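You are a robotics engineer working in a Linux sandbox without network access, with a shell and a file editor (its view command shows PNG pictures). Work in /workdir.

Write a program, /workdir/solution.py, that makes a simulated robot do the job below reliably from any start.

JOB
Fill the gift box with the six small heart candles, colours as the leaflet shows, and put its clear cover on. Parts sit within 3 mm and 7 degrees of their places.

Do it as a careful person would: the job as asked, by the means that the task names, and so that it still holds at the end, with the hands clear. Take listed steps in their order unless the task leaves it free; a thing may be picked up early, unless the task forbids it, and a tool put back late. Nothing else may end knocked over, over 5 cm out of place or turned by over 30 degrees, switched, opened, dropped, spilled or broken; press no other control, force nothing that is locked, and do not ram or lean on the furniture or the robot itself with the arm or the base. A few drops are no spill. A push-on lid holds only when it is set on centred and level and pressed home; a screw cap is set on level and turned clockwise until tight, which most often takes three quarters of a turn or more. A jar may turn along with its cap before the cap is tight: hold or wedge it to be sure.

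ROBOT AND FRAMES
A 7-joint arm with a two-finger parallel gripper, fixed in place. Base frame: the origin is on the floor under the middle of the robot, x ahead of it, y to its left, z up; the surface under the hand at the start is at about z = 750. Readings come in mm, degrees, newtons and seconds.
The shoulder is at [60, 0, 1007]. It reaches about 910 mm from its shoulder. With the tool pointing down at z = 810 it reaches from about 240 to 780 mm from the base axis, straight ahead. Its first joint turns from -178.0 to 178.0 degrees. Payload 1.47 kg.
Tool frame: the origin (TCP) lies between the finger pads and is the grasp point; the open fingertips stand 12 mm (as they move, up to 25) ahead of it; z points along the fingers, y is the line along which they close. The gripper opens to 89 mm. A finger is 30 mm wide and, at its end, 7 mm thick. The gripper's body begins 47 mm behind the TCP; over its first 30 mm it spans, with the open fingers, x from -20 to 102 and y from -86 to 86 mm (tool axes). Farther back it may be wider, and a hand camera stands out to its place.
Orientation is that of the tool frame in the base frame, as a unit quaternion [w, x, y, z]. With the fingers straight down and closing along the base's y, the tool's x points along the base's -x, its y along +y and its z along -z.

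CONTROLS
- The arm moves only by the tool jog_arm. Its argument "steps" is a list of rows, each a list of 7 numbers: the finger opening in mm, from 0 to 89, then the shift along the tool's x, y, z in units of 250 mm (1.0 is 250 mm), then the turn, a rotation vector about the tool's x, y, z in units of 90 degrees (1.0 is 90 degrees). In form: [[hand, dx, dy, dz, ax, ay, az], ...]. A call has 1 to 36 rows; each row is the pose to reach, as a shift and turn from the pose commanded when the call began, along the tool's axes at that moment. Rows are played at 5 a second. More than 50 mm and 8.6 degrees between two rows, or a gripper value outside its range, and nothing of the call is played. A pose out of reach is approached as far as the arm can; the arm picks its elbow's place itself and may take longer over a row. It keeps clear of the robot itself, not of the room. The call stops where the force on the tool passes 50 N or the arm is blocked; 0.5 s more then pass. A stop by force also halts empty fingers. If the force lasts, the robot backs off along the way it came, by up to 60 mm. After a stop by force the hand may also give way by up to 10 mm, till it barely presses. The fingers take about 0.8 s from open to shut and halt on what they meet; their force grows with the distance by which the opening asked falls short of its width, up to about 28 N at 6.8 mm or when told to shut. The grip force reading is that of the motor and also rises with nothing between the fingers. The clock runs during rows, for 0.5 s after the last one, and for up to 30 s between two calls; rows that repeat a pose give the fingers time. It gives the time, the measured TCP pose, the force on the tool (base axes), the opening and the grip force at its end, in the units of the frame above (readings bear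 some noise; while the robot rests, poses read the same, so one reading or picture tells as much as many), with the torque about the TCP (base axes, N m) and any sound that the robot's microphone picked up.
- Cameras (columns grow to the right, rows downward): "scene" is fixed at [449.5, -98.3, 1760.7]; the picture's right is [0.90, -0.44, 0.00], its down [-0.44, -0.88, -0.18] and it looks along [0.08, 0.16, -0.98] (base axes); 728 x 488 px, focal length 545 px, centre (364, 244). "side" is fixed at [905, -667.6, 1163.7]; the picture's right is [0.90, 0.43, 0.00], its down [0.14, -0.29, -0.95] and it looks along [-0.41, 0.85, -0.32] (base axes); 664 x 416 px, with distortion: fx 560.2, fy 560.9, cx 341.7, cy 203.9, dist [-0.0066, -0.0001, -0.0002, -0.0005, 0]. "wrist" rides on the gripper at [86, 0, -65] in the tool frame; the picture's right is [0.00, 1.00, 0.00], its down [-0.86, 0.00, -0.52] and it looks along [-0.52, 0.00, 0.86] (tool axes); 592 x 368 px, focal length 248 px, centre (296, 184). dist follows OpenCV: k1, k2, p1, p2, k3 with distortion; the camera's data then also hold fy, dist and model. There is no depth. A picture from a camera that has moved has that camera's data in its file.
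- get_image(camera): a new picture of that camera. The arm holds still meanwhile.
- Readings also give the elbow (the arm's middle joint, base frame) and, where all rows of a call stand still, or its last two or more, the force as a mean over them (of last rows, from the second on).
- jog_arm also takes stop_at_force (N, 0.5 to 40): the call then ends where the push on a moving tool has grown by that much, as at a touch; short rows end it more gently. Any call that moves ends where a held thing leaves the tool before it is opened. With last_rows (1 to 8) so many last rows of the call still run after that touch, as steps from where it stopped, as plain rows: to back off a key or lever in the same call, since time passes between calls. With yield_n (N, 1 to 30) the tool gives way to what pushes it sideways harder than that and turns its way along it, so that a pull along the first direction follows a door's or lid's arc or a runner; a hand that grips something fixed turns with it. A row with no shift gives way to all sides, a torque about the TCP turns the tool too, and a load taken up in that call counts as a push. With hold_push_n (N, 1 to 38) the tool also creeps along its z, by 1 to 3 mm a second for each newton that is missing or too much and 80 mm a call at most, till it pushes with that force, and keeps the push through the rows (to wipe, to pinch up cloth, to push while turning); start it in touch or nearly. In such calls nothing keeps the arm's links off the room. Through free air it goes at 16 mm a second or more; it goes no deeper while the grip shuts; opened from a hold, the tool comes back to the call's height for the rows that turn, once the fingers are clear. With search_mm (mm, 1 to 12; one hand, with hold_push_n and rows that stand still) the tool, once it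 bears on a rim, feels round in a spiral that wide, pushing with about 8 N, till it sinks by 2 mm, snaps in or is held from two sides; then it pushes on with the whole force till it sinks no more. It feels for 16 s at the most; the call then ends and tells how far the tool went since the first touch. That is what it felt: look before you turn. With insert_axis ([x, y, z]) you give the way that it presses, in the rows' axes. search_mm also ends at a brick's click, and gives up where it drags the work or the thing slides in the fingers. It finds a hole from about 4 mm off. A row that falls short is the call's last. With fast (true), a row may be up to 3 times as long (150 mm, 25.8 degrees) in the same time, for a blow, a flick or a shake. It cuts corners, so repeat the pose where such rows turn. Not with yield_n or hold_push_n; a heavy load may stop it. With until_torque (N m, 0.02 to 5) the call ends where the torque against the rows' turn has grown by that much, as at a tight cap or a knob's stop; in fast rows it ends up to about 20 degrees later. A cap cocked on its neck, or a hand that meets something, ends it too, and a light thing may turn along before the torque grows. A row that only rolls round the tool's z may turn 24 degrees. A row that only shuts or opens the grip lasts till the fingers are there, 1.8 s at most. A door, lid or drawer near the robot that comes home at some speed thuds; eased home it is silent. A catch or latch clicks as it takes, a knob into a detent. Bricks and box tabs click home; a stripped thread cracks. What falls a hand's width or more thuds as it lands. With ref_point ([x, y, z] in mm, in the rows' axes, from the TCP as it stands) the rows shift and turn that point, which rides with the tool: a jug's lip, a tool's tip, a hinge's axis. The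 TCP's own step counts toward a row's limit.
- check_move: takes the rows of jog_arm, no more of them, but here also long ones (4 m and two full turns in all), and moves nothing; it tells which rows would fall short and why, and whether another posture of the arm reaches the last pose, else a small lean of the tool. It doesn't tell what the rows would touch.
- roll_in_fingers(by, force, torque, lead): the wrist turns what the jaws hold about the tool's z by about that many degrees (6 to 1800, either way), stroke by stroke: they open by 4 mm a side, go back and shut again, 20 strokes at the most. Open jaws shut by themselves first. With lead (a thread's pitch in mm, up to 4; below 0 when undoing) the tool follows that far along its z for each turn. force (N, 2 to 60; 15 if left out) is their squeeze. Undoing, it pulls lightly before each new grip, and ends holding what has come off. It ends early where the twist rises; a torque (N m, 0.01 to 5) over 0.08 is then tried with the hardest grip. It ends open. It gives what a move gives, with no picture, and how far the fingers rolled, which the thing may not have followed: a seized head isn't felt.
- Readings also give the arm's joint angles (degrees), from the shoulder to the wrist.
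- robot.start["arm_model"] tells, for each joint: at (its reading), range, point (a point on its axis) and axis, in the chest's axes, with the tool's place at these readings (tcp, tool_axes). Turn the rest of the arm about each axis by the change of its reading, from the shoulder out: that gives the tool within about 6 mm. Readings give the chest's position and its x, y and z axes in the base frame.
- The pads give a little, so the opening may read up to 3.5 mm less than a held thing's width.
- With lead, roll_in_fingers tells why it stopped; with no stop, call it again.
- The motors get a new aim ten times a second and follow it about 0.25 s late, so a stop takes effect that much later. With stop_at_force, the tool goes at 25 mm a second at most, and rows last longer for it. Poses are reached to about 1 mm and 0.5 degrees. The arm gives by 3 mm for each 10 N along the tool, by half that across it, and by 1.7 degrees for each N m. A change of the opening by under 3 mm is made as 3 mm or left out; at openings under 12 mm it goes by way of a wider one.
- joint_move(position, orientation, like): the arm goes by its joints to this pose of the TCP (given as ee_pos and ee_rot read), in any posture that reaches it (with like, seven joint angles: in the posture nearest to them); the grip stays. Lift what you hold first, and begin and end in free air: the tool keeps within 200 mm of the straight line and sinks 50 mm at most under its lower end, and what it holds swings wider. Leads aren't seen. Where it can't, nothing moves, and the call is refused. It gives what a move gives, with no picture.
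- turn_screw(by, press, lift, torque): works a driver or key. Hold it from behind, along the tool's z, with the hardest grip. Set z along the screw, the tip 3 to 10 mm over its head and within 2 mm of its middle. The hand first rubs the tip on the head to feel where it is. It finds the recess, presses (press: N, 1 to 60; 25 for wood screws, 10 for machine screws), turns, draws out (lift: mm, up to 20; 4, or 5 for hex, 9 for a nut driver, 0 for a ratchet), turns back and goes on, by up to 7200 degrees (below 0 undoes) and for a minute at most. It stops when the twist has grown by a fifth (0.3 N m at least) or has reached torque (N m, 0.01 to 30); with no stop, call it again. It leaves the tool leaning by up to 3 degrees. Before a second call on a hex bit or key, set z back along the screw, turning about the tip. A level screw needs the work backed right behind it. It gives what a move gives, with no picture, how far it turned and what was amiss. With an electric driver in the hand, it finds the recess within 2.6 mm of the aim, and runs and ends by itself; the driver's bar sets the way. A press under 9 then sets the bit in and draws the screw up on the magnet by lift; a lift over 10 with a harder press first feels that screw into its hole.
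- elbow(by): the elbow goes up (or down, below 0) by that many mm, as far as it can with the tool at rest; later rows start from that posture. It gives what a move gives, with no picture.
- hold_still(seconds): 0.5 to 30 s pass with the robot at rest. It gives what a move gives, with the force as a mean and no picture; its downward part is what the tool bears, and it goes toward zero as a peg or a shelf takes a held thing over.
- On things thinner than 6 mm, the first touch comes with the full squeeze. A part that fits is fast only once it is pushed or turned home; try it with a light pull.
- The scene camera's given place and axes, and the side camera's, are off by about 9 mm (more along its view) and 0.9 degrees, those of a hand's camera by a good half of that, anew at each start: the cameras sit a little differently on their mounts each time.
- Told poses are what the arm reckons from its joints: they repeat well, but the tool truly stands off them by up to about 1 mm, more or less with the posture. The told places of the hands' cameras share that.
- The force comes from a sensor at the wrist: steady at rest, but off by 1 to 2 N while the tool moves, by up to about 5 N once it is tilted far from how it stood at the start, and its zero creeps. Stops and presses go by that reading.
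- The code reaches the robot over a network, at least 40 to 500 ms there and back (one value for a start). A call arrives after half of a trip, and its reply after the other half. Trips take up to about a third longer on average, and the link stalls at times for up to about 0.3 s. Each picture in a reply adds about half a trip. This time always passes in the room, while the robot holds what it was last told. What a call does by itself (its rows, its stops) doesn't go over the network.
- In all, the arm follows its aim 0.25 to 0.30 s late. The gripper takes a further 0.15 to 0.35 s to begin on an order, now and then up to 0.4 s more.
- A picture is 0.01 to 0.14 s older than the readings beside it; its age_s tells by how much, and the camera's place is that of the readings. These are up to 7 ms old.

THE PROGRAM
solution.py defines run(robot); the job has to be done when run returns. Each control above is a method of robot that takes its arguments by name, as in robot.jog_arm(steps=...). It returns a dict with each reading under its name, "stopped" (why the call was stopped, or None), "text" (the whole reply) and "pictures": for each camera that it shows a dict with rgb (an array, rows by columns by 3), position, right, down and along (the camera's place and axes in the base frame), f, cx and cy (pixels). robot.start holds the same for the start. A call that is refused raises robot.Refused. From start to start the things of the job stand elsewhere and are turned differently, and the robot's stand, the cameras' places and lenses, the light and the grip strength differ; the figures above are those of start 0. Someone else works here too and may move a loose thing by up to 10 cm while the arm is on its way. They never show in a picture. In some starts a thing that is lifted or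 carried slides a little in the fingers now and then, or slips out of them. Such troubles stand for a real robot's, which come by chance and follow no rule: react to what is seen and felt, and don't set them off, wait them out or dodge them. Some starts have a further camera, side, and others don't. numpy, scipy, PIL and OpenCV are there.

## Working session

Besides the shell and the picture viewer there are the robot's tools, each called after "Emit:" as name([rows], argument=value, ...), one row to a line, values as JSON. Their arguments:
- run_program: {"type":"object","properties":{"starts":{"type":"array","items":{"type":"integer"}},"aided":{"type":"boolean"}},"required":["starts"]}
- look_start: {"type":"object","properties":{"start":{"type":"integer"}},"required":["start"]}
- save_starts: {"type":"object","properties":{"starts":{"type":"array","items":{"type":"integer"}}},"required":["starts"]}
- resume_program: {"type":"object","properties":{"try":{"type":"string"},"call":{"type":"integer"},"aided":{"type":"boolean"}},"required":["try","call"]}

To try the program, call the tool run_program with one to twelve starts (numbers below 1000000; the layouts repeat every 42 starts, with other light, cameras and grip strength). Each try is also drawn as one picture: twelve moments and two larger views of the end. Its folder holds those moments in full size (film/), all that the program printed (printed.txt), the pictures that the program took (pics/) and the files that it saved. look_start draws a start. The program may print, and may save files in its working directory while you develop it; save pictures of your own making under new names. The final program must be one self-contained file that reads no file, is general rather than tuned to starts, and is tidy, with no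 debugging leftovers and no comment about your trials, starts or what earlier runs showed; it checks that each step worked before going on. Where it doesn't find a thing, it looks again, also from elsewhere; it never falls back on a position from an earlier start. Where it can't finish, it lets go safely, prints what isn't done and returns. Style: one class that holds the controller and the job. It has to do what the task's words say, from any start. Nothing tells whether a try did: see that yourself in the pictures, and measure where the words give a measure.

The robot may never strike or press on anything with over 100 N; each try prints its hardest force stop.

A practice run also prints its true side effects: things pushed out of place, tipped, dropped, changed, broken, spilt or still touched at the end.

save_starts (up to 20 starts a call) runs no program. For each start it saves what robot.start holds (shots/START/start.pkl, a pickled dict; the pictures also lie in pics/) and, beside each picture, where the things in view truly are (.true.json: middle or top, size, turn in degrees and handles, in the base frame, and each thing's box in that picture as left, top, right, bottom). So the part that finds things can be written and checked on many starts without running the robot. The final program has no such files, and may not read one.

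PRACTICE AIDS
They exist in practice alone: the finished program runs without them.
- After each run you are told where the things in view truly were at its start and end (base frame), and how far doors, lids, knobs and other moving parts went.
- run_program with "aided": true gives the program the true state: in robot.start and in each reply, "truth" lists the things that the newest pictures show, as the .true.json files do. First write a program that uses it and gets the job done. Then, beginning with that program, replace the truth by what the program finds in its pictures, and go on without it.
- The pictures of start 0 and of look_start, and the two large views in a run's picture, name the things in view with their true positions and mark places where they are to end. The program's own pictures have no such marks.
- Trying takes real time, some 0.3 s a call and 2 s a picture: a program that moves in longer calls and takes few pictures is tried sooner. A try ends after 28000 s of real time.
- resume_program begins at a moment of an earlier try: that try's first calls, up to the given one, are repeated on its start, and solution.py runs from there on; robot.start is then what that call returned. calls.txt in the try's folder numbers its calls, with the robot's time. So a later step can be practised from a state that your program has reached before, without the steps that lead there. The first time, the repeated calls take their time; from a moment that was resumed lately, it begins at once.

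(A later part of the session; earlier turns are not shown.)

View /workdir/runs/035_start882037/film.png

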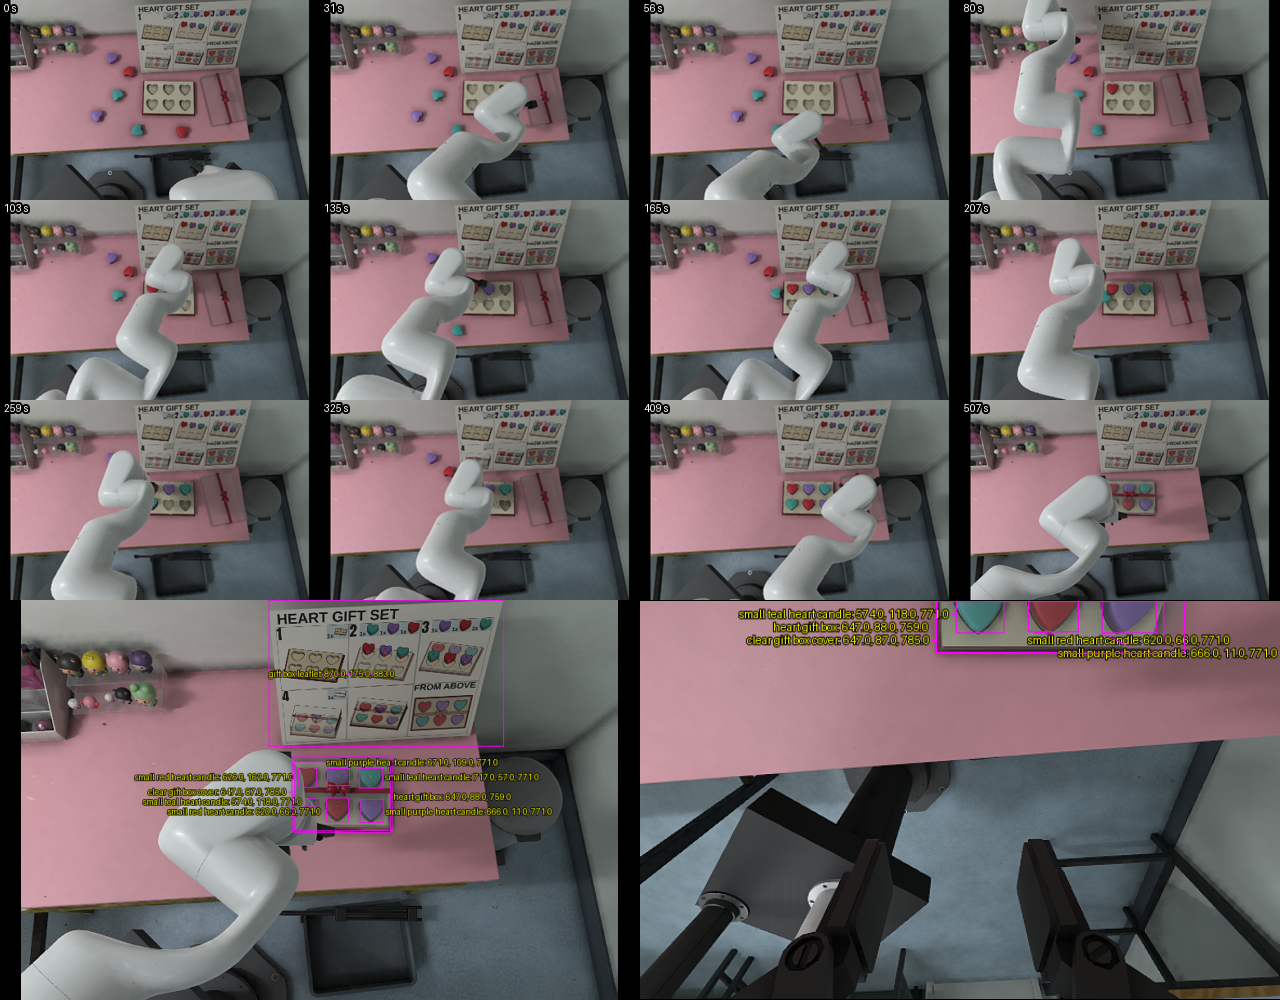

